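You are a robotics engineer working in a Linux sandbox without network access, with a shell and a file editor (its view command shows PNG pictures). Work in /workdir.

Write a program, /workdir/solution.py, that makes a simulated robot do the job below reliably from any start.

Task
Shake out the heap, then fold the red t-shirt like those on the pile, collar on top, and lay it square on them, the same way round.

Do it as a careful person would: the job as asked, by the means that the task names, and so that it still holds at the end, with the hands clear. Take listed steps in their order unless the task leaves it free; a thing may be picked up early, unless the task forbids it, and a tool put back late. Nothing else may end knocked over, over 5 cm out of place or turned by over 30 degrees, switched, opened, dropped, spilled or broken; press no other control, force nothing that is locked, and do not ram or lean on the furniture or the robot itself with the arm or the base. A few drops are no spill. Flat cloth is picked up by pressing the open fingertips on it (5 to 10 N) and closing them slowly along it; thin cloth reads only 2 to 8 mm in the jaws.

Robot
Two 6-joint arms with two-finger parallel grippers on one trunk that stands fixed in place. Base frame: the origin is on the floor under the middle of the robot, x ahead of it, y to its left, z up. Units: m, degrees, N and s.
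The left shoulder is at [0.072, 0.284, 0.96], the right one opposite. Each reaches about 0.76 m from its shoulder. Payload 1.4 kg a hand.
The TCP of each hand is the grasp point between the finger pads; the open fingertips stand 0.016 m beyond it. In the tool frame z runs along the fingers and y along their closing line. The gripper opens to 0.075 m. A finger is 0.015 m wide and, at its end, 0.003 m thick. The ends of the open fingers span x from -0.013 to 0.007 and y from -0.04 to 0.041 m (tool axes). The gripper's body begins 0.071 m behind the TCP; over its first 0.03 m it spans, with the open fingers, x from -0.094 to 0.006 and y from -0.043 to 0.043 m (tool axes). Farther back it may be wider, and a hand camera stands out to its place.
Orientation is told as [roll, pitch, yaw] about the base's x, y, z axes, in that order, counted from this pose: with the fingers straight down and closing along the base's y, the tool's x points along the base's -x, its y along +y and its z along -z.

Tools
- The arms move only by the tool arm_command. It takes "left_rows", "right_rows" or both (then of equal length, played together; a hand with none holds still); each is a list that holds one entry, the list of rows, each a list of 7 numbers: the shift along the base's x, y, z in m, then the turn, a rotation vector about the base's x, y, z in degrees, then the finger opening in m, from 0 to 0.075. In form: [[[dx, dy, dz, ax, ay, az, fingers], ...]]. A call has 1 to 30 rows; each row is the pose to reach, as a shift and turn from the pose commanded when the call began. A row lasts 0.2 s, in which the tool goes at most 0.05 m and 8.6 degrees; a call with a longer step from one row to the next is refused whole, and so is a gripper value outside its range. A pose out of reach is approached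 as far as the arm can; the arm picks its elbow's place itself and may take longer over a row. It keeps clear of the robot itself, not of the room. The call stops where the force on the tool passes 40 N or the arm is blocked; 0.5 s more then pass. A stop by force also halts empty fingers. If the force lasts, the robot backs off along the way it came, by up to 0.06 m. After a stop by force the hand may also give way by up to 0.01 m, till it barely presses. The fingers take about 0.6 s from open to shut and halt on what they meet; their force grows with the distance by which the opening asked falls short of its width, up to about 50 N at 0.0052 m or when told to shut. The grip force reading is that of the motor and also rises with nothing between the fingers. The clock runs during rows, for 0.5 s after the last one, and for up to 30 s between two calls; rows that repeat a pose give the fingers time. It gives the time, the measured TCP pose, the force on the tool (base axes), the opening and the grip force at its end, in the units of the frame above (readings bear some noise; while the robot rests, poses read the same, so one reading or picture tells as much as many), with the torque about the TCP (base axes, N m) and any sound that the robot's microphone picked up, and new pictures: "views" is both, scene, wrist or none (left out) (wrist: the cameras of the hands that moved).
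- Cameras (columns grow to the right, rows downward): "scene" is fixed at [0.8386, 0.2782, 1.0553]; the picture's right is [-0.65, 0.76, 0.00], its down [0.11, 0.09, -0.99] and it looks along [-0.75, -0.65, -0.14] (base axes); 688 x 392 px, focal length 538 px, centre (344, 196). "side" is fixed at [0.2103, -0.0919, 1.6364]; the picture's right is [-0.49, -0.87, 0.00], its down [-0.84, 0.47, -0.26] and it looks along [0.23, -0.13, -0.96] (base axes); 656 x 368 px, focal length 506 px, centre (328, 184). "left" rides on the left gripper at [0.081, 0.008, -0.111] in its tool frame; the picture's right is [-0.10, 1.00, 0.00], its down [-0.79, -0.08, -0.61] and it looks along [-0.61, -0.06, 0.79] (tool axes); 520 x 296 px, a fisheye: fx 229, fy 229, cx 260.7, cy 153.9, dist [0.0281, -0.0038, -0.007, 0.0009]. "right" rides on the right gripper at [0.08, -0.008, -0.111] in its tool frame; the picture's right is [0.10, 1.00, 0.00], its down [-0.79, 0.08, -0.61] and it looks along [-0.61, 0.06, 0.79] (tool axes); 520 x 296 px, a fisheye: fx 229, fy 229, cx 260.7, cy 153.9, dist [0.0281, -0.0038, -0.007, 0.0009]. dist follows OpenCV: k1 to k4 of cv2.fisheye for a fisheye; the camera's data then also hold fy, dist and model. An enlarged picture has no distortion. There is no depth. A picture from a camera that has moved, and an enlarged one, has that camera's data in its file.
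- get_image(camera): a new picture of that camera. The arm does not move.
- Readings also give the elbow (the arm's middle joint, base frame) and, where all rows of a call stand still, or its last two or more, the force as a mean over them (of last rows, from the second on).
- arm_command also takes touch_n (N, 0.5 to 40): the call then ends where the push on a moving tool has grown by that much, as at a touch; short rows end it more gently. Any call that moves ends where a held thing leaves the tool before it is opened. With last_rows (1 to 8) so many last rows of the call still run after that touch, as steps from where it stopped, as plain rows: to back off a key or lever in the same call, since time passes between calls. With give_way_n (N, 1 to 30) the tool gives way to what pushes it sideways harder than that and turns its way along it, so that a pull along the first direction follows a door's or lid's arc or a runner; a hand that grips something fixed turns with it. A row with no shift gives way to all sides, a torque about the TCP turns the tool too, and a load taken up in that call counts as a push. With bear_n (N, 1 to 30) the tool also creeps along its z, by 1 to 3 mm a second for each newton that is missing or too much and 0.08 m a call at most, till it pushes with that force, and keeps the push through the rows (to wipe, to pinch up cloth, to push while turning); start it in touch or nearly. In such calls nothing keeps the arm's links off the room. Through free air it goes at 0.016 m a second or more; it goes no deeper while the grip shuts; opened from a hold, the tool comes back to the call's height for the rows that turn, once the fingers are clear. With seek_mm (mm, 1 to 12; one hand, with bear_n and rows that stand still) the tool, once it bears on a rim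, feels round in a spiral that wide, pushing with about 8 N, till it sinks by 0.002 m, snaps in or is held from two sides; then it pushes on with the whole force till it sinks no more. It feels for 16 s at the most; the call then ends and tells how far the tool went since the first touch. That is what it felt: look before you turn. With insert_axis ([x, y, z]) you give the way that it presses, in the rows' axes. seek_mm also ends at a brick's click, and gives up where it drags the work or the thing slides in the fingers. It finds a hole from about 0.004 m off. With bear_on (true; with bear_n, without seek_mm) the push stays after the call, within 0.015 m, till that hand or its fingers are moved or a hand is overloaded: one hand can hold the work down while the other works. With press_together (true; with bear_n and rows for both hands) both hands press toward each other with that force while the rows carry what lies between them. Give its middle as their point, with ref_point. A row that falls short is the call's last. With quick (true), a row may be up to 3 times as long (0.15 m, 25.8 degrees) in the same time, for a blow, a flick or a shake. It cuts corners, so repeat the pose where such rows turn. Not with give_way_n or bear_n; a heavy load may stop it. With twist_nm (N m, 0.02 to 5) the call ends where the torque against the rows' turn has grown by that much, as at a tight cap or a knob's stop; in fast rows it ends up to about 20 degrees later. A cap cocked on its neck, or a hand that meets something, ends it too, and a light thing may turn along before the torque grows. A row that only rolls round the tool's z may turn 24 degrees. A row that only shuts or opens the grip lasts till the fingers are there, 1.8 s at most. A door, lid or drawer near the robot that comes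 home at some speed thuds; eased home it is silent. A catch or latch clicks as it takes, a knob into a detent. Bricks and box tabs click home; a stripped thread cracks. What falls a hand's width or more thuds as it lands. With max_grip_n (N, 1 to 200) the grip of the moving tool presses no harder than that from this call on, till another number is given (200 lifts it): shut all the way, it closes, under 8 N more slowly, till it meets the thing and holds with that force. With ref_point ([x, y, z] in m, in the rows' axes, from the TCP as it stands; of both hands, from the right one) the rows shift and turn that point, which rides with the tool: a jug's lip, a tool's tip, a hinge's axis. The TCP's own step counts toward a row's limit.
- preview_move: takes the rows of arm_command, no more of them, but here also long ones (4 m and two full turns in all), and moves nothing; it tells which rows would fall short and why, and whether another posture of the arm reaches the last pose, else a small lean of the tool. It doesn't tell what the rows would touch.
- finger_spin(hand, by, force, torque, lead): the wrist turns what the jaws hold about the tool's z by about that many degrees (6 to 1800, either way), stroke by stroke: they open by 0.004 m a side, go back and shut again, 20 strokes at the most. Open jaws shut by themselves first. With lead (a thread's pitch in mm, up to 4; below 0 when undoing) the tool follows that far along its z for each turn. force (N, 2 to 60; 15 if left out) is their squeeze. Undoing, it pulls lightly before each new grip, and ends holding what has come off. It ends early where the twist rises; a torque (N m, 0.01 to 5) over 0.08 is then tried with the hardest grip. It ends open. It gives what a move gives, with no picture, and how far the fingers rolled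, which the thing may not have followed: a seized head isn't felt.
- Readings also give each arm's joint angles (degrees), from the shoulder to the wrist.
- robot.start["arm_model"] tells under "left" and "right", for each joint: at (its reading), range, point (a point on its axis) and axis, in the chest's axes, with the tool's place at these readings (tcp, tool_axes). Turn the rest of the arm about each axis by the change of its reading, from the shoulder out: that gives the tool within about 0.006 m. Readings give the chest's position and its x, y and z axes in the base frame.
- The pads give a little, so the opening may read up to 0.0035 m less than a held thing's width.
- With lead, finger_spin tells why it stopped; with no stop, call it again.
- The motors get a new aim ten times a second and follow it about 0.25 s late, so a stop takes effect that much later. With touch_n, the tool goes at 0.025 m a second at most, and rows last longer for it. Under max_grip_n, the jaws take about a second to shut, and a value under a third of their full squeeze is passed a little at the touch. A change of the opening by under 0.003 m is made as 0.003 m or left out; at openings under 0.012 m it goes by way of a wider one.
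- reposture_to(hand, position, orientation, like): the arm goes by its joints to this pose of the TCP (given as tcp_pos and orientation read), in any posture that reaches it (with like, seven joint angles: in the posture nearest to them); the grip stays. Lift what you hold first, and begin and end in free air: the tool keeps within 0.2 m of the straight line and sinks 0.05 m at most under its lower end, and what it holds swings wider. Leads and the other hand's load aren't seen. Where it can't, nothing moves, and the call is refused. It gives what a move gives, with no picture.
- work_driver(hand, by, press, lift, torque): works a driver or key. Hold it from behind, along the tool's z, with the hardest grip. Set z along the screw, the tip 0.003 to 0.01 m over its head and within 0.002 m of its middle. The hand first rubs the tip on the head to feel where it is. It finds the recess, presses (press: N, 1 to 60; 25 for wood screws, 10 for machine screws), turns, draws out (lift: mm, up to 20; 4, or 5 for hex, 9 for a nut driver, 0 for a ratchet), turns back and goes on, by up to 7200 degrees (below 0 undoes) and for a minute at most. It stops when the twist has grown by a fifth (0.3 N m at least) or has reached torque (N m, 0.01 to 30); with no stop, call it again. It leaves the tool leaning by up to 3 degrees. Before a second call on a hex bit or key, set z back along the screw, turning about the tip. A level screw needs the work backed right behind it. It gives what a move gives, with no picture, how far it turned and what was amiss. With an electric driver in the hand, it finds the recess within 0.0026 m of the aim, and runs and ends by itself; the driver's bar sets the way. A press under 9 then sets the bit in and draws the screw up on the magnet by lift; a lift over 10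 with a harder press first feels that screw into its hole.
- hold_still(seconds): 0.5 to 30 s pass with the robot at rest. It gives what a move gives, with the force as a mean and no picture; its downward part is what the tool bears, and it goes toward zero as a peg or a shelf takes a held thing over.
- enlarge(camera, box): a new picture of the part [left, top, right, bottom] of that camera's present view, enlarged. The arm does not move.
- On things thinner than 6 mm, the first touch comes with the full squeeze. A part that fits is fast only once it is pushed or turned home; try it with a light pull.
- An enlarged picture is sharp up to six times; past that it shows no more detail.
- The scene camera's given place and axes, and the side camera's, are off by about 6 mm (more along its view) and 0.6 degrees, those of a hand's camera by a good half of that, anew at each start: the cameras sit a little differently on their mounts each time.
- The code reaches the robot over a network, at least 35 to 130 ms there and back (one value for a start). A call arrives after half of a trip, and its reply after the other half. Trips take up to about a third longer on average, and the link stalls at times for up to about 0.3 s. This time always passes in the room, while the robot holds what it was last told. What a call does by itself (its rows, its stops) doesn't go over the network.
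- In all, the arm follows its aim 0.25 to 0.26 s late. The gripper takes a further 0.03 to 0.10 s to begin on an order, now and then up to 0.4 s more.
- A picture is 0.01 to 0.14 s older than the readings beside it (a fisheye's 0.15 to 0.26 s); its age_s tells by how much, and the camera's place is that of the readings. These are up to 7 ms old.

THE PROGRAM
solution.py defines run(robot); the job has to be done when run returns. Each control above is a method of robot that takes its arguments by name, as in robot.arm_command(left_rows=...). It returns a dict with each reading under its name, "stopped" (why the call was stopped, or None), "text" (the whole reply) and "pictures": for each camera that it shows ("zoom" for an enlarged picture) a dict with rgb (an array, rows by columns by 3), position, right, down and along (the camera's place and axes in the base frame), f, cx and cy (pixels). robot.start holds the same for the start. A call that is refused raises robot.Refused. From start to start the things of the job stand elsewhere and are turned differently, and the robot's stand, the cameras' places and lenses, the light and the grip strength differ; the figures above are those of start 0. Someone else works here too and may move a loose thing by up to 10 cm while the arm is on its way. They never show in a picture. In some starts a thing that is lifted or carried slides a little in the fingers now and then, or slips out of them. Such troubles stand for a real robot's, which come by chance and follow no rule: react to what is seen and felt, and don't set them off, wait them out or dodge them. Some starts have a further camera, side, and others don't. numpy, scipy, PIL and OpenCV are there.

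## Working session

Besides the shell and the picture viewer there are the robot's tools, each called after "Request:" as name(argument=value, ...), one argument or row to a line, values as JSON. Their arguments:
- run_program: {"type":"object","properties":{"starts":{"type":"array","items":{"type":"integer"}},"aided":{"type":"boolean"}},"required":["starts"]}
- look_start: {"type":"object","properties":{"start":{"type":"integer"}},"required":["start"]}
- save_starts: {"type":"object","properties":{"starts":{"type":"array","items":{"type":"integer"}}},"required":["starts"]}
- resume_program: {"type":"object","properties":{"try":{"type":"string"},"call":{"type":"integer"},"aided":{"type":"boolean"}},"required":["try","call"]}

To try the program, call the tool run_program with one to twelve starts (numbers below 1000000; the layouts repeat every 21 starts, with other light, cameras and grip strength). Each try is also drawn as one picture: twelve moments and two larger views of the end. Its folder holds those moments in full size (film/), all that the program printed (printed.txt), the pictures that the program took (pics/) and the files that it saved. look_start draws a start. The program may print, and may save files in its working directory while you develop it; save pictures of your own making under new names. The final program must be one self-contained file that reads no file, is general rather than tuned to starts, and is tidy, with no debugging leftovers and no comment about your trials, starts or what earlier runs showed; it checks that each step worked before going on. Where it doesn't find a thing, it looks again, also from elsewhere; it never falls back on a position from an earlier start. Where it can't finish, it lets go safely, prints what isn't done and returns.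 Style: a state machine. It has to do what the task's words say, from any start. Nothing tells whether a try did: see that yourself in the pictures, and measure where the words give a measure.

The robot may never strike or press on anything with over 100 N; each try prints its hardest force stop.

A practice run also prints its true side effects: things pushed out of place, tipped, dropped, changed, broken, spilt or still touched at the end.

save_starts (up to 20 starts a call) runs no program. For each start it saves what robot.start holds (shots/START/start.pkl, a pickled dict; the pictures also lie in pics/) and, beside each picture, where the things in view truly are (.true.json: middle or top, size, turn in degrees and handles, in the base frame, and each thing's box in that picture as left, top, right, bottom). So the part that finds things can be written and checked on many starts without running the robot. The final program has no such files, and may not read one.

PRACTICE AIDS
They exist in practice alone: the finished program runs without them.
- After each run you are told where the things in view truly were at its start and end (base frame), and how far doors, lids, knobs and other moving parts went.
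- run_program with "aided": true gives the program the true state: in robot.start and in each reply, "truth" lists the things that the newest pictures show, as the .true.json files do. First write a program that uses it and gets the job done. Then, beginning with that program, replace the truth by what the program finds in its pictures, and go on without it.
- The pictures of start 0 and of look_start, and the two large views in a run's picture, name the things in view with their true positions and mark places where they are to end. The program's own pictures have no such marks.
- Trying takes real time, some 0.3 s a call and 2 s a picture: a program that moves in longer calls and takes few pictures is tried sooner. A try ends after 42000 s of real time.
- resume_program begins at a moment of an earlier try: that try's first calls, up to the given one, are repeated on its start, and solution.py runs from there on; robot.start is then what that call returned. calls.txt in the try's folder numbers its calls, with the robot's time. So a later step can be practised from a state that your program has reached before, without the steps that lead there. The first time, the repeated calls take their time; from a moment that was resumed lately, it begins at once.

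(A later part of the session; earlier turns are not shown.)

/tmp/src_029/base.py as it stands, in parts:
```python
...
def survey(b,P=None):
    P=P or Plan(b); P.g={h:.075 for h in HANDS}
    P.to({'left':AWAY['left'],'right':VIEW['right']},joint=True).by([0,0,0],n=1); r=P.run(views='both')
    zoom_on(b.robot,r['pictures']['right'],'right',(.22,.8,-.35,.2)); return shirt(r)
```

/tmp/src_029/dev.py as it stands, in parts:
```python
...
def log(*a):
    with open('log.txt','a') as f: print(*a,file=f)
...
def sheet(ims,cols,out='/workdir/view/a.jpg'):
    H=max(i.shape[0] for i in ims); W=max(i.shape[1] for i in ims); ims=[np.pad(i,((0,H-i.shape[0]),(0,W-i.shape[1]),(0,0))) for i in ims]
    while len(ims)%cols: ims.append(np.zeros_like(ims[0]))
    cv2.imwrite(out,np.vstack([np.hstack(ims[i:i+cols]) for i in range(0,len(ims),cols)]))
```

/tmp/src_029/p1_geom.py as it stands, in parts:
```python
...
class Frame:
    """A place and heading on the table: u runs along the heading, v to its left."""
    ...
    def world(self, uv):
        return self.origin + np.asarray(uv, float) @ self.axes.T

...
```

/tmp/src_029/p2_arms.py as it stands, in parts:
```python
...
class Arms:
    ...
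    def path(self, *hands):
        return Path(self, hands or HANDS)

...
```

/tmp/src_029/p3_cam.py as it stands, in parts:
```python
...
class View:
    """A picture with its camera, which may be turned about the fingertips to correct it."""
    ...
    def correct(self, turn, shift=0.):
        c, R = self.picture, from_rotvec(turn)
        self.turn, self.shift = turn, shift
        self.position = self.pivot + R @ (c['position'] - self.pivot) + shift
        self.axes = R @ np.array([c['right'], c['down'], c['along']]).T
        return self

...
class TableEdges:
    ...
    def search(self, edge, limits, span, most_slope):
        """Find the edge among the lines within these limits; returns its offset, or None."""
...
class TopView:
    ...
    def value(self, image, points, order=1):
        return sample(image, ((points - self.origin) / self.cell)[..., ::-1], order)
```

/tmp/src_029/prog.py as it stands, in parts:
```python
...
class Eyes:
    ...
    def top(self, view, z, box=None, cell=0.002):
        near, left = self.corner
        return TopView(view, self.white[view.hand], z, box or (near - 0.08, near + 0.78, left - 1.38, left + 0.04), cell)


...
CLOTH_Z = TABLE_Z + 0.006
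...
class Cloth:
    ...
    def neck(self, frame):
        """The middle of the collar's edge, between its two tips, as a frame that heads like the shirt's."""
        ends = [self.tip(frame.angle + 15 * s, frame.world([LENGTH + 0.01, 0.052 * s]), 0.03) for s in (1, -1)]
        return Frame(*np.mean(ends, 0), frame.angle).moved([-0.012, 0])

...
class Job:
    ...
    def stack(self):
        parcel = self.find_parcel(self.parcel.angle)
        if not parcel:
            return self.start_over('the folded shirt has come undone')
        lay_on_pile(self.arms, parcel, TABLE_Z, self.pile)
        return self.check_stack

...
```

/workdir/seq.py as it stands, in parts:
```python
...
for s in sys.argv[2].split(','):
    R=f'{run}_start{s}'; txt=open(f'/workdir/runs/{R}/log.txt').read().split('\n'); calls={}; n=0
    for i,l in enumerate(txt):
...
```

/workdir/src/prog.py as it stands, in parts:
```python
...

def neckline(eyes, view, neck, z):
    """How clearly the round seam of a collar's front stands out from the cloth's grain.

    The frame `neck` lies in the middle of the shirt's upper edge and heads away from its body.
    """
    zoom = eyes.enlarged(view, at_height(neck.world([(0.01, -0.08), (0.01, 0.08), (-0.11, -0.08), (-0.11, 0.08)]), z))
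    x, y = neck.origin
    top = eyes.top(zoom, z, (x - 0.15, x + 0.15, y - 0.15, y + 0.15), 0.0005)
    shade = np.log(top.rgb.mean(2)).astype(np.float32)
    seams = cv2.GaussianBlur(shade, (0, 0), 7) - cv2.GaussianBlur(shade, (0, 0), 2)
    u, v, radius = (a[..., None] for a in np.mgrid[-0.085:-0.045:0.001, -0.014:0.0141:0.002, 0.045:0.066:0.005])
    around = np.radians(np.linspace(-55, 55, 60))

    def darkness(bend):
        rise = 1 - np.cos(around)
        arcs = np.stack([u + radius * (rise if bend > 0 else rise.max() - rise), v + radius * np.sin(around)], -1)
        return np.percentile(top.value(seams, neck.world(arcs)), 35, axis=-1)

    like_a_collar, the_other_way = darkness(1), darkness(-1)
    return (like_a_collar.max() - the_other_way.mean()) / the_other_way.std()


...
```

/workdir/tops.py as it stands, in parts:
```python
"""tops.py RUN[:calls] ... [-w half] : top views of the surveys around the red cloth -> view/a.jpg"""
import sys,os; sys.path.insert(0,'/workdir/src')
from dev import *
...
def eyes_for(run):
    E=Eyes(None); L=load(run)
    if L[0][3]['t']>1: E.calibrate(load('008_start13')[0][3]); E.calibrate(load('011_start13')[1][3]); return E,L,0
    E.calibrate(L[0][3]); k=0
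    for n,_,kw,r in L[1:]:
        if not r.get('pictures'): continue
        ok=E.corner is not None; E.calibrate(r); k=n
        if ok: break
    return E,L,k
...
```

```bash
cd /workdir; cat > /tmp/n1.py <<'E'
import sys,glob; sys.path.insert(0,'/workdir')
from tops import *
ims=[]; S=[]
for d in sorted(glob.glob(f'runs/{sys.argv[1]}_*')):
    R=d[5:]; txt=open(d+'/log.txt').read().split('\n'); E,L,k=eyes_for(R); n=0
    for i,l in enumerate(txt):
        if l.startswith('#'): n=int(l[1:].split()[0])
        if l.startswith('    neckline') and '0.746' in l:
            f=Frame(*map(float,re.search(r'Frame\(\[(.*?)\]',l)[1].split())); v=E.survey(L[n][3],'right'); z=View(L[n+1][3]['pictures']['zoom'],'right',v.reply).correct(v.turn,v.shift)
            x,y=f.origin; top=E.top(z,CLOTH_Z,(x-.12,x+.02,y-.085,y+.085),.0007); g=top.rgb.mean(2); m=np.median(g)
            im=np.clip((g[::-1,::-1]/m-1)*400+128,0,255).astype(np.uint8); im=cv2.cvtColor(im,cv2.COLOR_GRAY2BGR); cv2.putText(im,f"{R[-2:]} {float(l.split()[-1]):.1f} {txt[i+1].split()[-1]}",(2,12),0,.45,(255,0,0)); ims.append(im)
sheet(ims,6)
E
python3 /tmp/n1.py 029
```

```text
(no output)
```

View /workdir/view/a.jpg

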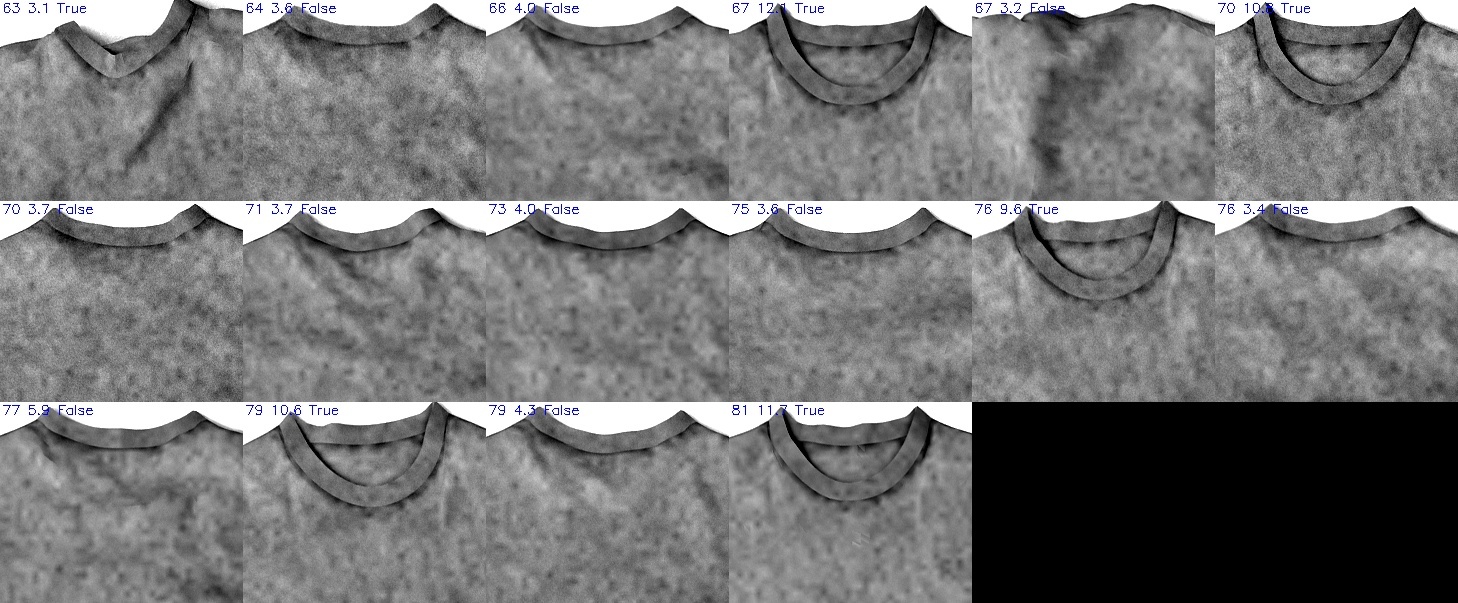

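```bash
cd /workdir; cat > /tmp/n2.py <<'E'
import sys,glob; sys.path.insert(0,'/workdir')
from tops import *
def scores(top,neck):
    shade = np.log(top.rgb.mean(2)).astype(np.float32)
    seams = cv2.GaussianBlur(shade, (0, 0), 7) - cv2.GaussianBlur(shade, (0, 0), 2)
    def darkness(depths,radii,span,bend,p=35):
        u, v, radius = (a[..., None] for a in np.meshgrid(np.arange(*depths,.001), np.arange(-0.014,0.0141,0.002), radii))
        around = np.radians(np.linspace(-span, span, 60)); rise = 1 - np.cos(around)
        arcs = np.stack([-u + radius * (rise if bend > 0 else rise.max() - rise), v + radius * np.sin(around)], -1)
        return np.percentile(top.value(seams, neck.world(arcs)), p, axis=-1)
    fr=((.045,.085),np.arange(.045,.066,.005),55); ref=darkness(*fr,-1); z=lambda d:(d.max()-ref.mean())/ref.std()
    return z(darkness(*fr,1)),z(darkness((.014,.028),np.arange(.07,.12,.01),28,1)),z(darkness((.014,.028),np.arange(.07,.12,.01),28,1,20))
for d in sorted(glob.glob('runs/028_*')+glob.glob('runs/029_*')):
    R=d[5:]; txt=open(d+'/log.txt').read().split('\n'); E,L,k=eyes_for(R); n=0
    for i,l in enumerate(txt):
        if l.startswith('#'): n=int(l[1:].split()[0])
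        if l.startswith('    neckline') and '0.746' in l:
            f=Frame(*map(float,re.search(r'Frame\(\[(.*?)\]',l)[1].split())); v=E.survey(L[n][3],'right'); z=View(L[n+1][3]['pictures']['zoom'],'right',v.reply).correct(v.turn,v.shift)
            x,y=f.origin; top=E.top(z,CLOTH_Z,(x - 0.15, x + 0.15, y - 0.15, y + 0.15), 0.0005)
            print(R[-2:],np.round(scores(top,f),1),txt[i+1].split()[-1][:5],end=' | ')
E
python3 /tmp/n2.py
```

```text
42 [9.9 7.  3.3] True | 43 [ 3.7 11.5  6.6] False | 44 [ 4.1 14.3  9.2] False | 46 [9.4 7.8 4.5] True | 47 [11.3  4.9  1.9] True | 49 [10.7  7.4  4.3] True | 52 [3.8 5.2 1.9] False | 54 [4.5 5.6 0.6] False | 55 [9.9 7.5 3.8] True | 55 [5.1 8.1 3.8] False | 63 [3.2 7.2 0.8] True | 64 [4.  8.1 3.4] False | 66 [3.8 7.2 1.9] False | 67 [12.2  8.5  4.4] True | 67 [3.4 2.4 0.9] False | 70 [10.7  7.2  3.4] True | 70 [ 3.7 10.4  6.2] False | 71 [ 3.8 14.9 14. ] False | 73 [ 4.1 20.1 16.8] False | 75 [ 3.5 19.2 15.1] False | 76 [ 9.8  0.6 -1.4] True | 76 [3.2 2.  0.5] False | 77 [ 5.9 18.2 14. ] False | 79 [10.8  4.   1.1] True | 79 [ 4.4 19.  17. ] False | 81 [12.   6.   3.1] True | 
```

```bash
cd /workdir; ls; wc -l src/*.py; cat src/p1_geom.py src/p2_arms.py
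```

```text
build.py
calib_an.py
coll.py
ed.py
exp
fake.py
hand_masks.pkl
layouts.py
mont.py
pics
res.py
runs
seq.py
shots
show.py
solution.py
src
start0
top.py
tops.py
view
vs2.py
vsearch.py
   194 src/base.py
    41 src/dev.py
    91 src/e_common.py
    63 src/harness.py
   162 src/p1_geom.py
   130 src/p2_arms.py
   269 src/p3_cam.py
   115 src/p4_things.py
   168 src/p5_shirt.py
   275 src/p6_moves.py
   184 src/p7_slide.py
   357 src/p8_job.py
  1660 src/prog.py
  3709 total
"""Shake out a red t-shirt, fold it like those on the pile and lay it on them."""
from collections import Counter

import cv2
import numpy as np
from scipy.ndimage import map_coordinates
from scipy.optimize import least_squares
from scipy.spatial.transform import Rotation

HANDS = ('left', 'right')
TABLE_Z, TABLE_THICKNESS = 0.74, 0.03
UP = np.array([0., 0., 1.])


class Trouble(Exception):
    """A step did not work; the message says how."""


# ---------------------------------------------------------------- geometry

def rx(a):
    c, s = np.cos(np.radians(a)), np.sin(np.radians(a))
    return np.array([[1, 0, 0], [0, c, -s], [0, s, c]])


def ry(a):
    c, s = np.cos(np.radians(a)), np.sin(np.radians(a))
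    return np.array([[c, 0, s], [0, 1, 0], [-s, 0, c]])


def rz(a):
    c, s = np.cos(np.radians(a)), np.sin(np.radians(a))
    return np.array([[c, -s, 0], [s, c, 0], [0, 0, 1]])


def to_rotvec(R):
    return Rotation.from_matrix(R).as_rotvec(degrees=True)


def from_rotvec(v):
    return Rotation.from_rotvec(v, degrees=True).as_matrix()


def heading(v):
    return np.degrees(np.arctan2(v[..., 1], v[..., 0]))


def wrap(a, period=360):
    return (a + period / 2) % period - period / 2


def unit(v):
    return v / np.linalg.norm(v, axis=-1, keepdims=True)


def turned(vectors, angles):
    c, s = np.cos(np.radians(angles)), np.sin(np.radians(angles))
    return np.stack([c * vectors[..., 0] - s * vectors[..., 1], s * vectors[..., 0] + c * vectors[..., 1]], -1)


def towards(angle):
    return turned(np.array([1., 0.]), angle)


def at_height(xy, z):
    xy = np.asarray(xy, float)[..., :2]
    return np.concatenate([xy, np.full(xy.shape[:-1] + (1,), z)], -1)


class Frame:
    """A place and heading on the table: u runs along the heading, v to its left."""

    def __init__(self, x, y, angle):
        self.origin, self.angle = np.array([x, y], float), float(angle)
        self.axes, self.place = rz(angle)[:2, :2], np.array([x, y, angle], float)

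    def world(self, uv):
        return self.origin + np.asarray(uv, float) @ self.axes.T

    def local(self, xy):
        return (np.asarray(xy, float)[..., :2] - self.origin) @ self.axes

    def moved(self, uv, turn=0.):
        return Frame(*self.world(uv), self.angle + turn)


# -------------------------------------------------------------- kinematics

DOWN = np.diag([-1., 1., -1.])
SIDE = {'left': 1., 'right': -1.}
BASE = {'left': np.array([0.06, 0.3, 0.96]), 'right': np.array([0.06, -0.3, 0.96])}
UPPER_ARM, FOREARM, FOREARM_RISE, WRIST_LINK = 0.264, 0.245, 0.06, 0.074
WRIST_TO_TCP = np.array([0.044, 0., 0.1663])
TCP_TO_CAMERA = np.array([0.081, 0., -0.111])
TRUNK_FRONT, TRUNK_TOP = 0.165, 0.93
FINGERTIP = 0.016
JOINT_LOW = np.array([-148., -88., 18., -88., 2., -118.])
JOINT_HIGH = np.array([173., 118., 175., 88., 178., 118.])


def tool(yaw=0., lean=0., roll=0.):
    """Fingers down, leaned towards the heading `yaw`, closing across it unless rolled."""
    return rz(yaw) @ ry(-lean) @ rz(roll) @ DOWN


def forward(hand, q):
    s = -SIDE[hand]
    R = rz(s * q[0])
    p = BASE[hand] + R @ [0.02, 0, 0]
    R = R @ ry(q[1])
    p = p + R @ [0, 0, UPPER_ARM]
    R = R @ ry(q[2] - 90)
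    p = p + R @ [FOREARM, 0, FOREARM_RISE]
    R = R @ ry(q[3] - 90)
    p = p + R @ [0, 0, -WRIST_LINK]
    R = R @ rx(-s * (q[4] - 90)) @ rz(-s * q[5]) @ DOWN
    return p + R @ WRIST_TO_TCP, R


def inverse(hand, p, R):
    s = -SIDE[hand]
    w = p - R @ WRIST_TO_TCP - BASE[hand]
    azimuth = heading(w)
    M = rz(-azimuth) @ R @ DOWN
    pitch = np.arctan2(M[0, 2], M[2, 2])
    swing = np.degrees(np.arcsin(np.clip(-M[1, 2], -1, 1)))
    roll = np.degrees(np.arctan2(M[1, 0], M[1, 1]))
    x = np.hypot(w[0], w[1]) - 0.02 + WRIST_LINK * np.sin(pitch)
    z = w[2] + WRIST_LINK * np.cos(pitch)
    fore = np.hypot(FOREARM, FOREARM_RISE)
    c = (x * x + z * z - UPPER_ARM ** 2 - fore ** 2) / (2 * UPPER_ARM * fore)
    if abs(c) > 1:
        return None
    bend = np.arccos(c)
    q2 = np.degrees(np.arctan2(x, z) - np.arctan2(fore * np.sin(bend), UPPER_ARM + fore * c))
    q3 = np.degrees(bend + np.arctan2(FOREARM_RISE, FOREARM))
    return np.array([s * azimuth, q2, q3, np.degrees(pitch) - q2 - q3 + 180, 90 - s * swing, -s * roll])


def slack(hand, p, R):
    """Degrees left to the nearest joint limit; negative when the pose is out of reach."""
    q = inverse(hand, np.asarray(p, float), R)
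    return -99. if q is None else min((q - JOINT_LOW).min(), (JOINT_HIGH - q).min())


def within_reach(hand, p, R, most=0.06):
    """The pose itself or, if it lies just beyond the arm's reach, the nearest one towards the shoulder."""
    inward = unit(BASE[hand] - p + R @ WRIST_TO_TCP)
    for distance in np.arange(0, most, 0.002):
        if inverse(hand, p + (distance - 0.003) * inward, R) is not None and slack(hand, p + distance * inward, R) > 0.5:
            return p + distance * inward, R
    return p, R


def trunk_gap(p, R):
    """How far the hand's camera and wrist stay in front of the trunk."""
    return min((p + R @ TCP_TO_CAMERA)[0] - 0.02, (p - R @ WRIST_TO_TCP)[0] - 0.037) - TRUNK_FRONT


def read_pose(reply, hand):
    turn = Rotation.from_euler('xyz', reply[hand + '_orientation'], degrees=True)
    return np.array(reply[hand + '_tcp_pos']), turn.as_matrix() @ DOWN


def leaning(hand, p, yaw=0., lean=0., roll=0.):
    """The pose at p, within reach, whose lean and roll are nearest to the wished ones."""
    p = np.array(p, float)
    rolls = np.linspace(roll, 0, 1 + int(abs(roll) / 8))
    for _, t, r in sorted((abs(t - lean) + abs(r - roll) / 2, t, r) for t in range(-30, 111, 2) for r in rolls):
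        R = tool(yaw, t, r)
        if slack(hand, p, R) > 4 and (p[2] > TRUNK_TOP or trunk_gap(p, R) > 0):
            return p, R
    raise Trouble(f'the {hand} hand cannot reach {np.round(p, 2)}')


# ------------------------------------------------------------------ motion

class Arms:
    """Keeps the commanded poses and sends rows to the robot."""

    def __init__(self, robot):
        self.robot, self.reply = robot, robot.start
        self.aim = {h: read_pose(self.reply, h) for h in HANDS}
        self.opening = {h: self.width(h) if self.width(h) > 0.015 else 0. for h in HANDS}
        self.in_step, self.deeper = True, {h: 0. for h in HANDS}

    def width(self, hand):
        return min(self.reply[hand + '_gripper_width'], 0.075)

    def holds(self, hand):
        return self.opening[hand] == 0 and self.width(hand) > 0.0008

    def path(self, *hands):
        return Path(self, hands or HANDS)

    def play(self, rows, views=None, **options):
        count = len(next(iter(rows.values())))
        for first in range(0, count, 30):
            part = {h: r[first:first + 30] for h, r in rows.items()}
            arguments = {h + '_rows': [[[*map(float, p - self.aim[h][0]), *map(float, to_rotvec(R @ self.aim[h][1].T)),
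                                         float(opening)] for p, R, opening in r]] for h, r in part.items()}
            if views and first + 30 >= count:
                arguments['views'] = views
            try:
                self.reply = self.robot.arm_command(**arguments, **options)
            except self.robot.Refused as refusal:
                raise Trouble(f'a move was refused: {refusal}')
            short = next((line for line in self.reply['text'].splitlines() if 'out of reach' in line), None)
            cut = self.reply['stopped'] or short
            if 'touch_n' in options and cut and "row's line" in cut:
                self.aim.update({h: self._reached(h, r[-1][0]) for h, r in part.items()})
                break
            for h, r in part.items():
                self.aim[h] = read_pose(self.reply, h) if cut else r[-1][:2]
                self.opening[h] = r[-1][2] if not cut else self.width(h) if self.width(h) > 0.015 else 0.
            if cut:
                self.in_step &= not short
                raise Trouble(cut)
        return self.reply

    def _reached(self, hand, goal):
        """The commanded pose after a touch has ended a straight move to the goal."""
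        start, R = self.aim[hand]
        way = unit(goal - start)
        return start + way * (way @ (read_pose(self.reply, hand)[0] - start)), R

    def get_in_step(self):
        """After a move fell short, the commanded poses are known only roughly: set them anew."""
        if not self.in_step:
            for hand, (p, R) in self.aim.items():
                angles = Rotation.from_matrix(R @ DOWN).as_euler('xyz', degrees=True)
                try:
                    self.reply = self.robot.reposture_to(hand=hand, position=p.tolist(), orientation=angles.tolist(),
                                                         like=self.reply[hand + '_joint angles'])
                except self.robot.Refused:
                    self.aim[hand] = read_pose(self.reply, hand)
            self.in_step = True


class Path:
    """Rows for one or both hands, put together stretch by stretch."""

    def __init__(self, arms, hands):
        self.arms, self.rows = arms, {h: [] for h in hands}
        self.at, self.opening = dict(arms.aim), dict(arms.opening)

    @staticmethod
    def _between(hand, start, goal, count, by_joints):
        """Poses along the straight line or, if so wished or that leaves the reach, along the joints' way."""
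        steps = np.arange(1, count + 1) / count
        turn = to_rotvec(goal[1] @ start[1].T)
        line = [within_reach(hand, start[0] + (goal[0] - start[0]) * s, from_rotvec(turn * s) @ start[1]) for s in steps]
        a, b = inverse(hand, *start), inverse(hand, *goal)
        if a is None or b is None or not by_joints and all(slack(hand, *pose) > 0.4 for pose in line):
            return line
        return [forward(hand, a + (b - a) * s) for s in steps]

    def to(self, goals, step=0.047, turn=8.3, rows=1, by_joints=False, opening=None):
        """Move the given hands together, in as few rows as the step and turn per row allow."""
        goals = {h: within_reach(h, np.array(g[0], float), g[1], 0.15) for h, g in goals.items()}
        while True:
            poses = {h: self._between(h, self.at[h], g, rows, by_joints) for h, g in goals.items()}
            need = max([max(np.linalg.norm(b[0] - a[0]) / step, np.linalg.norm(to_rotvec(b[1] @ a[1].T)) / turn)
                        for h in poses for a, b in zip([self.at[h]] + poses[h], poses[h])], default=0)
            if need <= 1 or rows > 90:
                break
            rows = max(rows + 1, int(rows * need))
        for h in self.rows:
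            begin = self.opening[h]
            if h in goals:
                self.at[h] = goals[h]
                self.opening[h] = begin if opening is None else opening
            widths = np.linspace(begin, self.opening[h], rows + 1)[1:]
            self.rows[h] += [(*pose, w) for pose, w in zip(poses.get(h, [self.at[h]] * rows), widths)]
        return self

    def by(self, shift, hands=None, **how):
        return self.to({h: (self.at[h][0] + shift, self.at[h][1]) for h in hands or self.rows}, **how)

    def wait(self, rows=1):
        return self.to({}, rows=rows)

    def fingers(self, opening, hands=None):
        """Set the opening for the rows that follow."""
        self.opening.update({h: opening for h in hands or self.rows})
        return self

    def run(self, **options):
        rows, self.rows = self.rows, {h: [] for h in self.rows}
        reply = self.arms.play(rows, **options)
        self.at, self.opening = dict(self.arms.aim), dict(self.arms.opening)
        return reply
```

```bash
cd /workdir; cat src/p3_cam.py src/p4_things.py
```

```text
# ----------------------------------------------------------------- cameras

class View:
    """A picture with its camera, which may be turned about the fingertips to correct it."""

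    def __init__(self, picture, hand, reply):
        self.picture, self.rgb, self.hand, self.reply = picture, picture['rgb'], hand, reply
        self.pivot, R = read_pose(reply, hand)
        azimuth = heading(self.pivot - R @ WRIST_TO_TCP - BASE[hand])
        pitch_axis = rz(azimuth)[:, 1]
        self.wrist_axes = np.array([pitch_axis, unit(np.cross(pitch_axis, R[:, 2])), R[:, 2]]).T
        self.clear = clear_of_hand(picture, reply[hand + '_gripper_width'])
        self.correct(np.zeros(3))

    def correct(self, turn, shift=0.):
        c, R = self.picture, from_rotvec(turn)
        self.turn, self.shift = turn, shift
        self.position = self.pivot + R @ (c['position'] - self.pivot) + shift
        self.axes = R @ np.array([c['right'], c['down'], c['along']]).T
        return self

    def _distort(self, angle):
        k, a = self.picture['dist'], angle * angle
        return 1 + a * (k[0] + a * (k[1] + a * (k[2] + a * k[3])))

    def project(self, points):
        c = self.picture
        x, y, z = np.moveaxis((np.asarray(points, float) - self.position) @ self.axes, -1, 0)
        if 'dist' in c:
            r = np.hypot(x, y) + 1e-12
            angle = np.arctan2(r, z)
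            scale = angle * self._distort(np.minimum(angle, 1.4)) / r
        else:
            scale = 1 / np.maximum(z, 1e-6)
        return np.stack([c['cx'] + c['f'] * scale * x, c['cy'] + c.get('fy', c['f']) * scale * y], -1)

    def rays(self, pixels):
        c = self.picture
        x = (pixels[..., 0] - c['cx']) / c['f']
        y = (pixels[..., 1] - c['cy']) / c.get('fy', c['f'])
        z = np.ones_like(x)
        if 'dist' in c:
            angle = r = np.hypot(x, y) + 1e-12
            for _ in range(6):
                angle = r / self._distort(angle)
            z = r / np.tan(angle)
        return unit(np.stack([x, y, z], -1)) @ self.axes.T

    def on_plane(self, pixels, z):
        d = self.rays(np.asarray(pixels, float))
        return self.position + d * ((z - self.position[2]) / d[..., 2])[..., None]


def sample(image, pixels, order=1):
    return map_coordinates(image, pixels.reshape(-1, 2).T[::-1], order=order).reshape(pixels.shape[:-1])


def clear_of_hand(picture, opening):
    """Mask of the pixels that neither the gripper nor the lens's rim covers."""
    mask = np.zeros(picture['rgb'].shape[:2], np.uint8)
    if 'dist' not in picture:
        return mask + 1
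    cv2.circle(mask, (260, 154), 250, 1, -1)
    mask[:2] = mask[-2:] = 0
    for s in (-1, 1):
        finger = np.array([(-14, 108), (14, 108), (100, 215), (100, 296), (-14, 296)], float)
        finger[:, 0] = 260 + s * (finger[:, 0] + 760 * opening)
        cv2.fillPoly(mask, [finger.astype(np.int32)], 0)
    mask[212:, 130:395] = 0
    return mask


def table_colour(view):
    """The table top's colour as this camera shows it."""
    pixels = view.project(at_height(np.mgrid[0.42:0.8:0.02, -0.9:0.28:0.02].reshape(2, -1).T, TABLE_Z))
    pixels = pixels[sample(view.clear, pixels, 0) > 0].astype(int)
    colours = view.rgb[pixels[:, 1], pixels[:, 0]].astype(float)
    return np.median(colours[colours[:, 2] >= np.median(colours[:, 2])], 0) if len(colours) > 30 else None


class TableEdges:
    """The table's near edge (0) and left edge (1) as one hand-camera view shows them."""

    INWARD = np.array([[1., 0, 0], [0, -1, 0]])

    def __init__(self, view, white):
        self.view = view
        rgb = cv2.GaussianBlur(view.rgb.astype(np.float32), (0, 0), 0.9) / white
        light = rgb.mean(2)
        likeness = light - 1.5 * (rgb.max(2) - rgb.min(2))
        self.likeness = np.minimum(likeness / np.percentile(likeness[view.clear > 0], 85), 1.2)
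        self.on_table = np.clip((self.likeness - 0.5) / 0.15, 0, 1) * view.clear
        self.rays = [np.zeros((0, 3))] * 2

    def _line(self, edge, offset, span, slope, count):
        """Pixels along an edge and the pixel directions that lead onto the table."""
        along = np.linspace(*span, count)
        across = np.asarray(offset)[..., None] + np.asarray(slope)[..., None] * (along - np.mean(span))
        along = np.broadcast_to(along, across.shape)
        points = at_height(np.stack([along, across] if edge else [across, along], -1), TABLE_Z)
        pixels = self.view.project(points)
        normal = unit(np.gradient(pixels, axis=-2))[..., ::-1] * [1, -1]
        inward = self.view.project(points + 0.003 * self.INWARD[edge]) - pixels
        return pixels, normal * np.sign((normal * inward).sum(-1, keepdims=True))

    def search(self, edge, limits, span, most_slope):
        """Find the edge among the lines within these limits; returns its offset, or None."""
        offset, slope = np.meshgrid(np.arange(*limits, 0.003), np.arange(-most_slope, most_slope, 0.008))
        pixels, inward = self._line(edge, offset, span, slope, 50)
        inner, outer = pixels + 2.5 * inward, pixels - 2.5 * inward
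        step = np.clip(sample(self.likeness, inner) - sample(self.likeness, outer), 0, 0.25)
        weight = sample(self.on_table, inner) * sample(self.on_table, pixels + 10 * inward)
        strength = (step * weight * sample(self.view.clear, outer, 0)).mean(-1)
        best = np.unravel_index(strength.argmax(), strength.shape)
        if strength[best] > 0.035:
            self._trace(edge, *self._line(edge, offset[best], span, slope[best], 100))
            return offset[best]

    def _trace(self, edge, pixels, inward):
        """Keep the rays through the steepest steps close to a line."""
        s = np.arange(-4.5, 4.51, 0.5)
        across = pixels[:, None] + s[:, None] * inward[:, None]
        profile = sample(self.likeness, across)
        step = profile[:, 4:] - profile[:, :-4]
        rows, best = np.arange(len(step)), step.argmax(1).clip(1, step.shape[1] - 2)
        a, b, c = (step[rows, best + i] for i in (-1, 0, 1))
        found = pixels + (s[2:-2][best] + 0.25 * (a - c) / np.minimum(a - 2 * b + c, -1e-6))[:, None] * inward
        good = (b > 0.06) & (b >= a) & (b >= c) & (sample(self.view.clear, across, 0).min(1) > 0)
        self.rays[edge] = self.view.rays(found[good & (sample(self.on_table, across[:, -1]) > 0.5)]) @ self.view.axes

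    def misfit(self, corner):
        """How far, in pixels, the traced edges lie off those through the table's corner.

        From in front of the table, the lower edge of its top may have been traced instead of the upper one.
        """
        def off(edge, z):
            normal = unit(np.cross(at_height(corner, z) - self.view.position, np.cross(self.INWARD[edge], UP)))
            return self.rays[edge] @ self.view.axes.T @ normal * self.view.picture['f']

        upper, lower = off(0, TABLE_Z), off(0, TABLE_Z - TABLE_THICKNESS * (self.view.position[0] < corner[0]))
        return np.r_[np.where(abs(upper) < abs(lower), upper, lower), off(1, TABLE_Z)]


def robust_fit(misfits, priors, start):
    """Least squares that lets go of outliers among the misfits (pixels)."""
    x = np.array(start, float)
    for scale in (4., 0.7):
        def errors(y):
            m = misfits(y)
            return np.r_[0.5 * np.sign(m) * np.sqrt(np.log1p((m / scale) ** 2)), priors(y)]
        x = least_squares(errors, x, max_nfev=30).x
    misfits(x)
    return x


class Eyes:
    """Takes hand-camera pictures and corrects their cameras by the table's edges.

    The hands are truly turned a few degrees off their readings, about the fingertips.
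    """

    def __init__(self, robot):
        self.robot = robot
        self.wrist_error = {h: np.zeros(3) for h in HANDS}
        self.white, self.corner, self.seen = {}, None, []

    def view(self, reply, hand):
        view = View(reply['pictures'][hand], hand, reply)
        return view.correct(view.wrist_axes @ self.wrist_error[hand])

    def calibrate(self, reply):
        """Add this reply's pictures to those that fix the table's near left corner and the wrists' errors."""
        for hand in HANDS:
            if hand in reply['pictures']:
                view = self.view(reply, hand)
                white = self.white.get(hand, table_colour(view))
                if white is not None:
                    self.white[hand] = white
                    self.seen.append(TableEdges(view, white))
                    self._find_edges(self.seen[-1], 0.05)
        if self.corner is None:
            return False

        def misfits(x):
            for edges, own in zip(self.seen, x[8:].reshape(-1, 6)):
                wrist = x[2:8].reshape(2, 3)[HANDS.index(edges.view.hand)]
                edges.view.correct(edges.view.wrist_axes @ wrist + own[:3], own[3:] / 1000)
            return np.concatenate([edges.misfit(self.corner + x[:2] / 1000) for edges in self.seen])

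        spread = np.r_[100, 100, [2.5, 1.5, 3.5] * 2, [0.7, 0.7, 0.7, 3, 3, 3] * len(self.seen)]
        x = robust_fit(misfits, lambda x: x / spread,
                       np.r_[0, 0, self.wrist_error['left'], self.wrist_error['right'], np.zeros(6 * len(self.seen))])
        self.corner = self.corner + x[:2] / 1000
        self.wrist_error = dict(zip(HANDS, x[2:8].reshape(2, 3)))
        return True

    def _find_edges(self, edges, doubt):
        y = edges.view.position[1]
        half = 1.6 * (edges.view.position[2] - TABLE_Z)
        span = max(y - half, -0.95), min(y + half, 0.28)
        if self.corner is None:
            near = edges.search(0, (0.12, 0.55), span, 0.16)
            left = near and edges.search(1, (0.15, 0.6), (near + 0.04, near + 0.45), 0.16)
            self.corner = np.array([near, left]) if left else None
        else:
            near, left = self.corner
            doubt_left = doubt * (1 + 2 * abs(left - y))
            edges.search(0, (near - doubt, near + doubt), span, 3 * doubt)
            edges.search(1, (left - doubt_left, left + doubt_left), (near + 0.02, near + min(half, 0.55)), 3 * doubt)

    def survey(self, reply, hand):
        """A view from afar, set right by the table's edges in it."""
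        view = self.view(reply, hand)
        edges, turn = TableEdges(view, self.white[hand]), view.turn
        self._find_edges(edges, 0.03)

        def misfits(x):
            view.correct(turn + x[:3], x[3:] / 1000)
            return edges.misfit(self.corner)

        robust_fit(misfits, lambda x: x / [0.8, 0.8, 0.8, 3, 3, 3], np.zeros(6))
        return view

    def enlarged(self, view, points):
        """A sharper picture of these points from the camera that took the view."""
        pixels = view.project(points)
        size = view.rgb.shape[1::-1]
        low = np.clip(pixels.min(0), 0, np.subtract(size, 24))
        high = np.clip(pixels.max(0), low + 24, size)
        picture = self.robot.enlarge(camera=view.hand, box=[int(v) for v in (*low, *high)])['pictures']['zoom']
        return View(picture, view.hand, view.reply).correct(view.turn, view.shift)

    def top(self, view, z, box=None, cell=0.002):
        near, left = self.corner
        return TopView(view, self.white[view.hand], z, box or (near - 0.08, near + 0.78, left - 1.38, left + 0.04), cell)


class TopView:
    """A picture redrawn as a map of the plane at height z: rows run along x, columns along y."""

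    def __init__(self, view, white, z, box, cell):
        self.view, self.z, self.cell, self.origin = view, z, cell, np.array([box[0], box[2]])
        self.points = np.moveaxis(np.mgrid[box[0]:box[1]:cell, box[2]:box[3]:cell], 0, -1)
        pixels = view.project(at_height(self.points, z)).astype(np.float32)
        self.rgb = (cv2.remap(view.rgb, pixels, None, cv2.INTER_CUBIC) + 3.) / (white + 3)
        self.clear = cv2.remap(view.clear, pixels, None, cv2.INTER_NEAREST) > 0
        r, g, b = np.moveaxis(np.log(cv2.GaussianBlur(self.rgb, (0, 0), 1.)), -1, 0)
        self.hue, self.chroma = np.degrees(np.arctan2(g - b, r - g)), np.hypot(g - b, r - g)

    def coloured(self, hues, chroma):
        mask = (self.hue > hues[0]) & (self.hue < hues[1]) & (self.chroma > chroma) & (self.rgb.max(2) > 0.15)
        return cv2.morphologyEx((mask & self.clear).astype(np.uint8), cv2.MORPH_OPEN, np.ones((3, 3), np.uint8))

    def outline(self, mask):
        """The outline of the largest patch, as points on the table, and its area."""
        contours = cv2.findContours(mask, cv2.RETR_EXTERNAL, cv2.CHAIN_APPROX_NONE)[0]
        if not contours:
            return np.zeros((0, 2)), 0.
        contour = max(contours, key=cv2.contourArea)
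        return self.origin + contour[:, 0, ::-1] * self.cell, cv2.contourArea(contour) * self.cell ** 2

    def in_sight(self, points):
        """Which of the points lie well within what the camera sees."""
        return self.value(cv2.erode(self.clear.astype(np.uint8), np.ones((5, 5))), points, 0) > 0

    def value(self, image, points, order=1):
        return sample(image, ((points - self.origin) / self.cell)[..., ::-1], order)


# ---------------------------------------------------------- tray and pile

RED = (-15, 30), 0.33
CARDBOARD = (34, 63), 0.17
TRAY_HEIGHT = 0.055
PILE_HEIGHT, SHIRT_HEIGHT = 0.042, 0.02
PILE_TOP = TABLE_Z + PILE_HEIGHT


class Box(Frame):
    """A rectangle on the table; `half` holds half its length (along u) and half its width."""

    def __init__(self, x, y, angle, half):
        super().__init__(x, y, angle)
        self.half = np.array(half, float)

    def corners(self):
        return self.world(self.half * [(-1, -1), (1, -1), (1, 1), (-1, 1)])

    def turned_to(self, angle):
        """The same rectangle, described by the one of its four headings nearest to angle."""
        quarters = int(np.round(wrap(angle - self.angle) / 90))
        return Box(*self.origin, wrap(self.angle + 90 * quarters), self.half[::-1] if quarters % 2 else self.half)

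    def lengthwise(self, angle):
        """The same rectangle, headed along its longer side and within a right angle of angle."""
        longer = self.angle + (90 if self.half[1] > self.half[0] else 0)
        return self.turned_to(angle + wrap(longer - angle, 180))

    def gap(self, places, half):
        """The clearance to rectangles of this half size at these places (rows of x, y, angle)."""
        offset, angle = self.local(places[..., :2]), places[..., 2] - self.angle
        c, s = abs(np.cos(np.radians(angle)))[..., None], abs(np.sin(np.radians(angle)))[..., None]
        along_own = abs(offset) - self.half - c * half - s * half[::-1]
        along_theirs = abs(turned(offset, -angle)) - half - c * self.half - s * self.half[::-1]
        return np.maximum(along_own, along_theirs).max(-1)


def outside(polygon, points):
    """Signed distance of points from a convex, anticlockwise polygon."""
    normals = unit(np.roll(polygon, -1, 0) - polygon)[:, ::-1] * [1, -1]
    return ((points[:, None] - polygon) * normals).sum(-1).max(1)


def fit_box(top, mask, depth, tolerance):
    """The upright box, with its top in the map's plane, that has the mask's outline; None if there is none."""
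    outline, area = top.outline(cv2.morphologyEx(mask, cv2.MORPH_CLOSE, np.ones((5, 5), np.uint8)))
    if area < 0.02:
        return None
    (x, y), size, angle = cv2.minAreaRect(outline.astype(np.float32))
    seen = top.in_sight(outline)
    if seen.mean() < 0.85:
        return None
    eye = top.view.position
    shrink = (eye[2] - top.z) / (eye[2] - top.z + depth)

    def errors(p):
        rim = Box(*p[:3], p[3:]).corners()
        hull = np.vstack([rim, eye[:2] + (rim - eye[:2]) * shrink])
        return outside(hull[cv2.convexHull(hull.astype(np.float32), returnPoints=False)[:, 0]], outline[seen][::2])

    fit = least_squares(errors, [x, y, angle, size[0] / 2, size[1] / 2], loss='cauchy', f_scale=0.003,
                        x_scale=[1, 1, 400, 1, 1])
    return Box(*fit.x[:3], fit.x[3:]) if np.percentile(abs(fit.fun), 70) < tolerance and min(fit.x[3:]) > 0.06 else None


def find_tray(eyes, view):
    top = eyes.top(view, TABLE_Z + TRAY_HEIGHT)
    return fit_box(top, top.coloured(*CARDBOARD), TRAY_HEIGHT, 0.005)


def pile_mask(top):
    """Cloth that is neither red nor the colour of cardboard."""
    return top.coloured((65, 181), 0.25) | top.coloured((-181, -60), 0.2)


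def find_pile(eyes, view):
    top = eyes.top(view, PILE_TOP - 0.005)
    return fit_box(top, pile_mask(top), PILE_HEIGHT - 0.01, 0.008)


def find_stack(eyes, view):
    """The pile with the red shirt on it."""
    top = eyes.top(view, PILE_TOP + SHIRT_HEIGHT / 2)
    return fit_box(top, pile_mask(top) | top.coloured(*RED), PILE_HEIGHT + SHIRT_HEIGHT / 2 - 0.005, 0.012)


def find_parcel(eyes, view, z):
    """The folded red shirt, where it lies at height z."""
    top = eyes.top(view, z + SHIRT_HEIGHT * 0.7)
    return fit_box(top, top.coloured(*RED), SHIRT_HEIGHT / 2, 0.012)


def neckline(eyes, view, neck, z):
    """How clearly the round seam of a collar's front stands out from the cloth's grain.

    The frame `neck` lies in the middle of the shirt's upper edge and heads away from its body.
    """
    zoom = eyes.enlarged(view, at_height(neck.world([(0.01, -0.08), (0.01, 0.08), (-0.11, -0.08), (-0.11, 0.08)]), z))
    x, y = neck.origin
    top = eyes.top(zoom, z, (x - 0.15, x + 0.15, y - 0.15, y + 0.15), 0.0005)
    shade = np.log(top.rgb.mean(2)).astype(np.float32)
    seams = cv2.GaussianBlur(shade, (0, 0), 7) - cv2.GaussianBlur(shade, (0, 0), 2)
    u, v, radius = (a[..., None] for a in np.mgrid[-0.085:-0.045:0.001, -0.014:0.0141:0.002, 0.045:0.066:0.005])
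    around = np.radians(np.linspace(-55, 55, 60))

    def darkness(bend):
        rise = 1 - np.cos(around)
        arcs = np.stack([u + radius * (rise if bend > 0 else rise.max() - rise), v + radius * np.sin(around)], -1)
        return np.percentile(top.value(seams, neck.world(arcs)), 35, axis=-1)

    like_a_collar, the_other_way = darkness(1), darkness(-1)
    return (like_a_collar.max() - the_other_way.mean()) / the_other_way.std()
```

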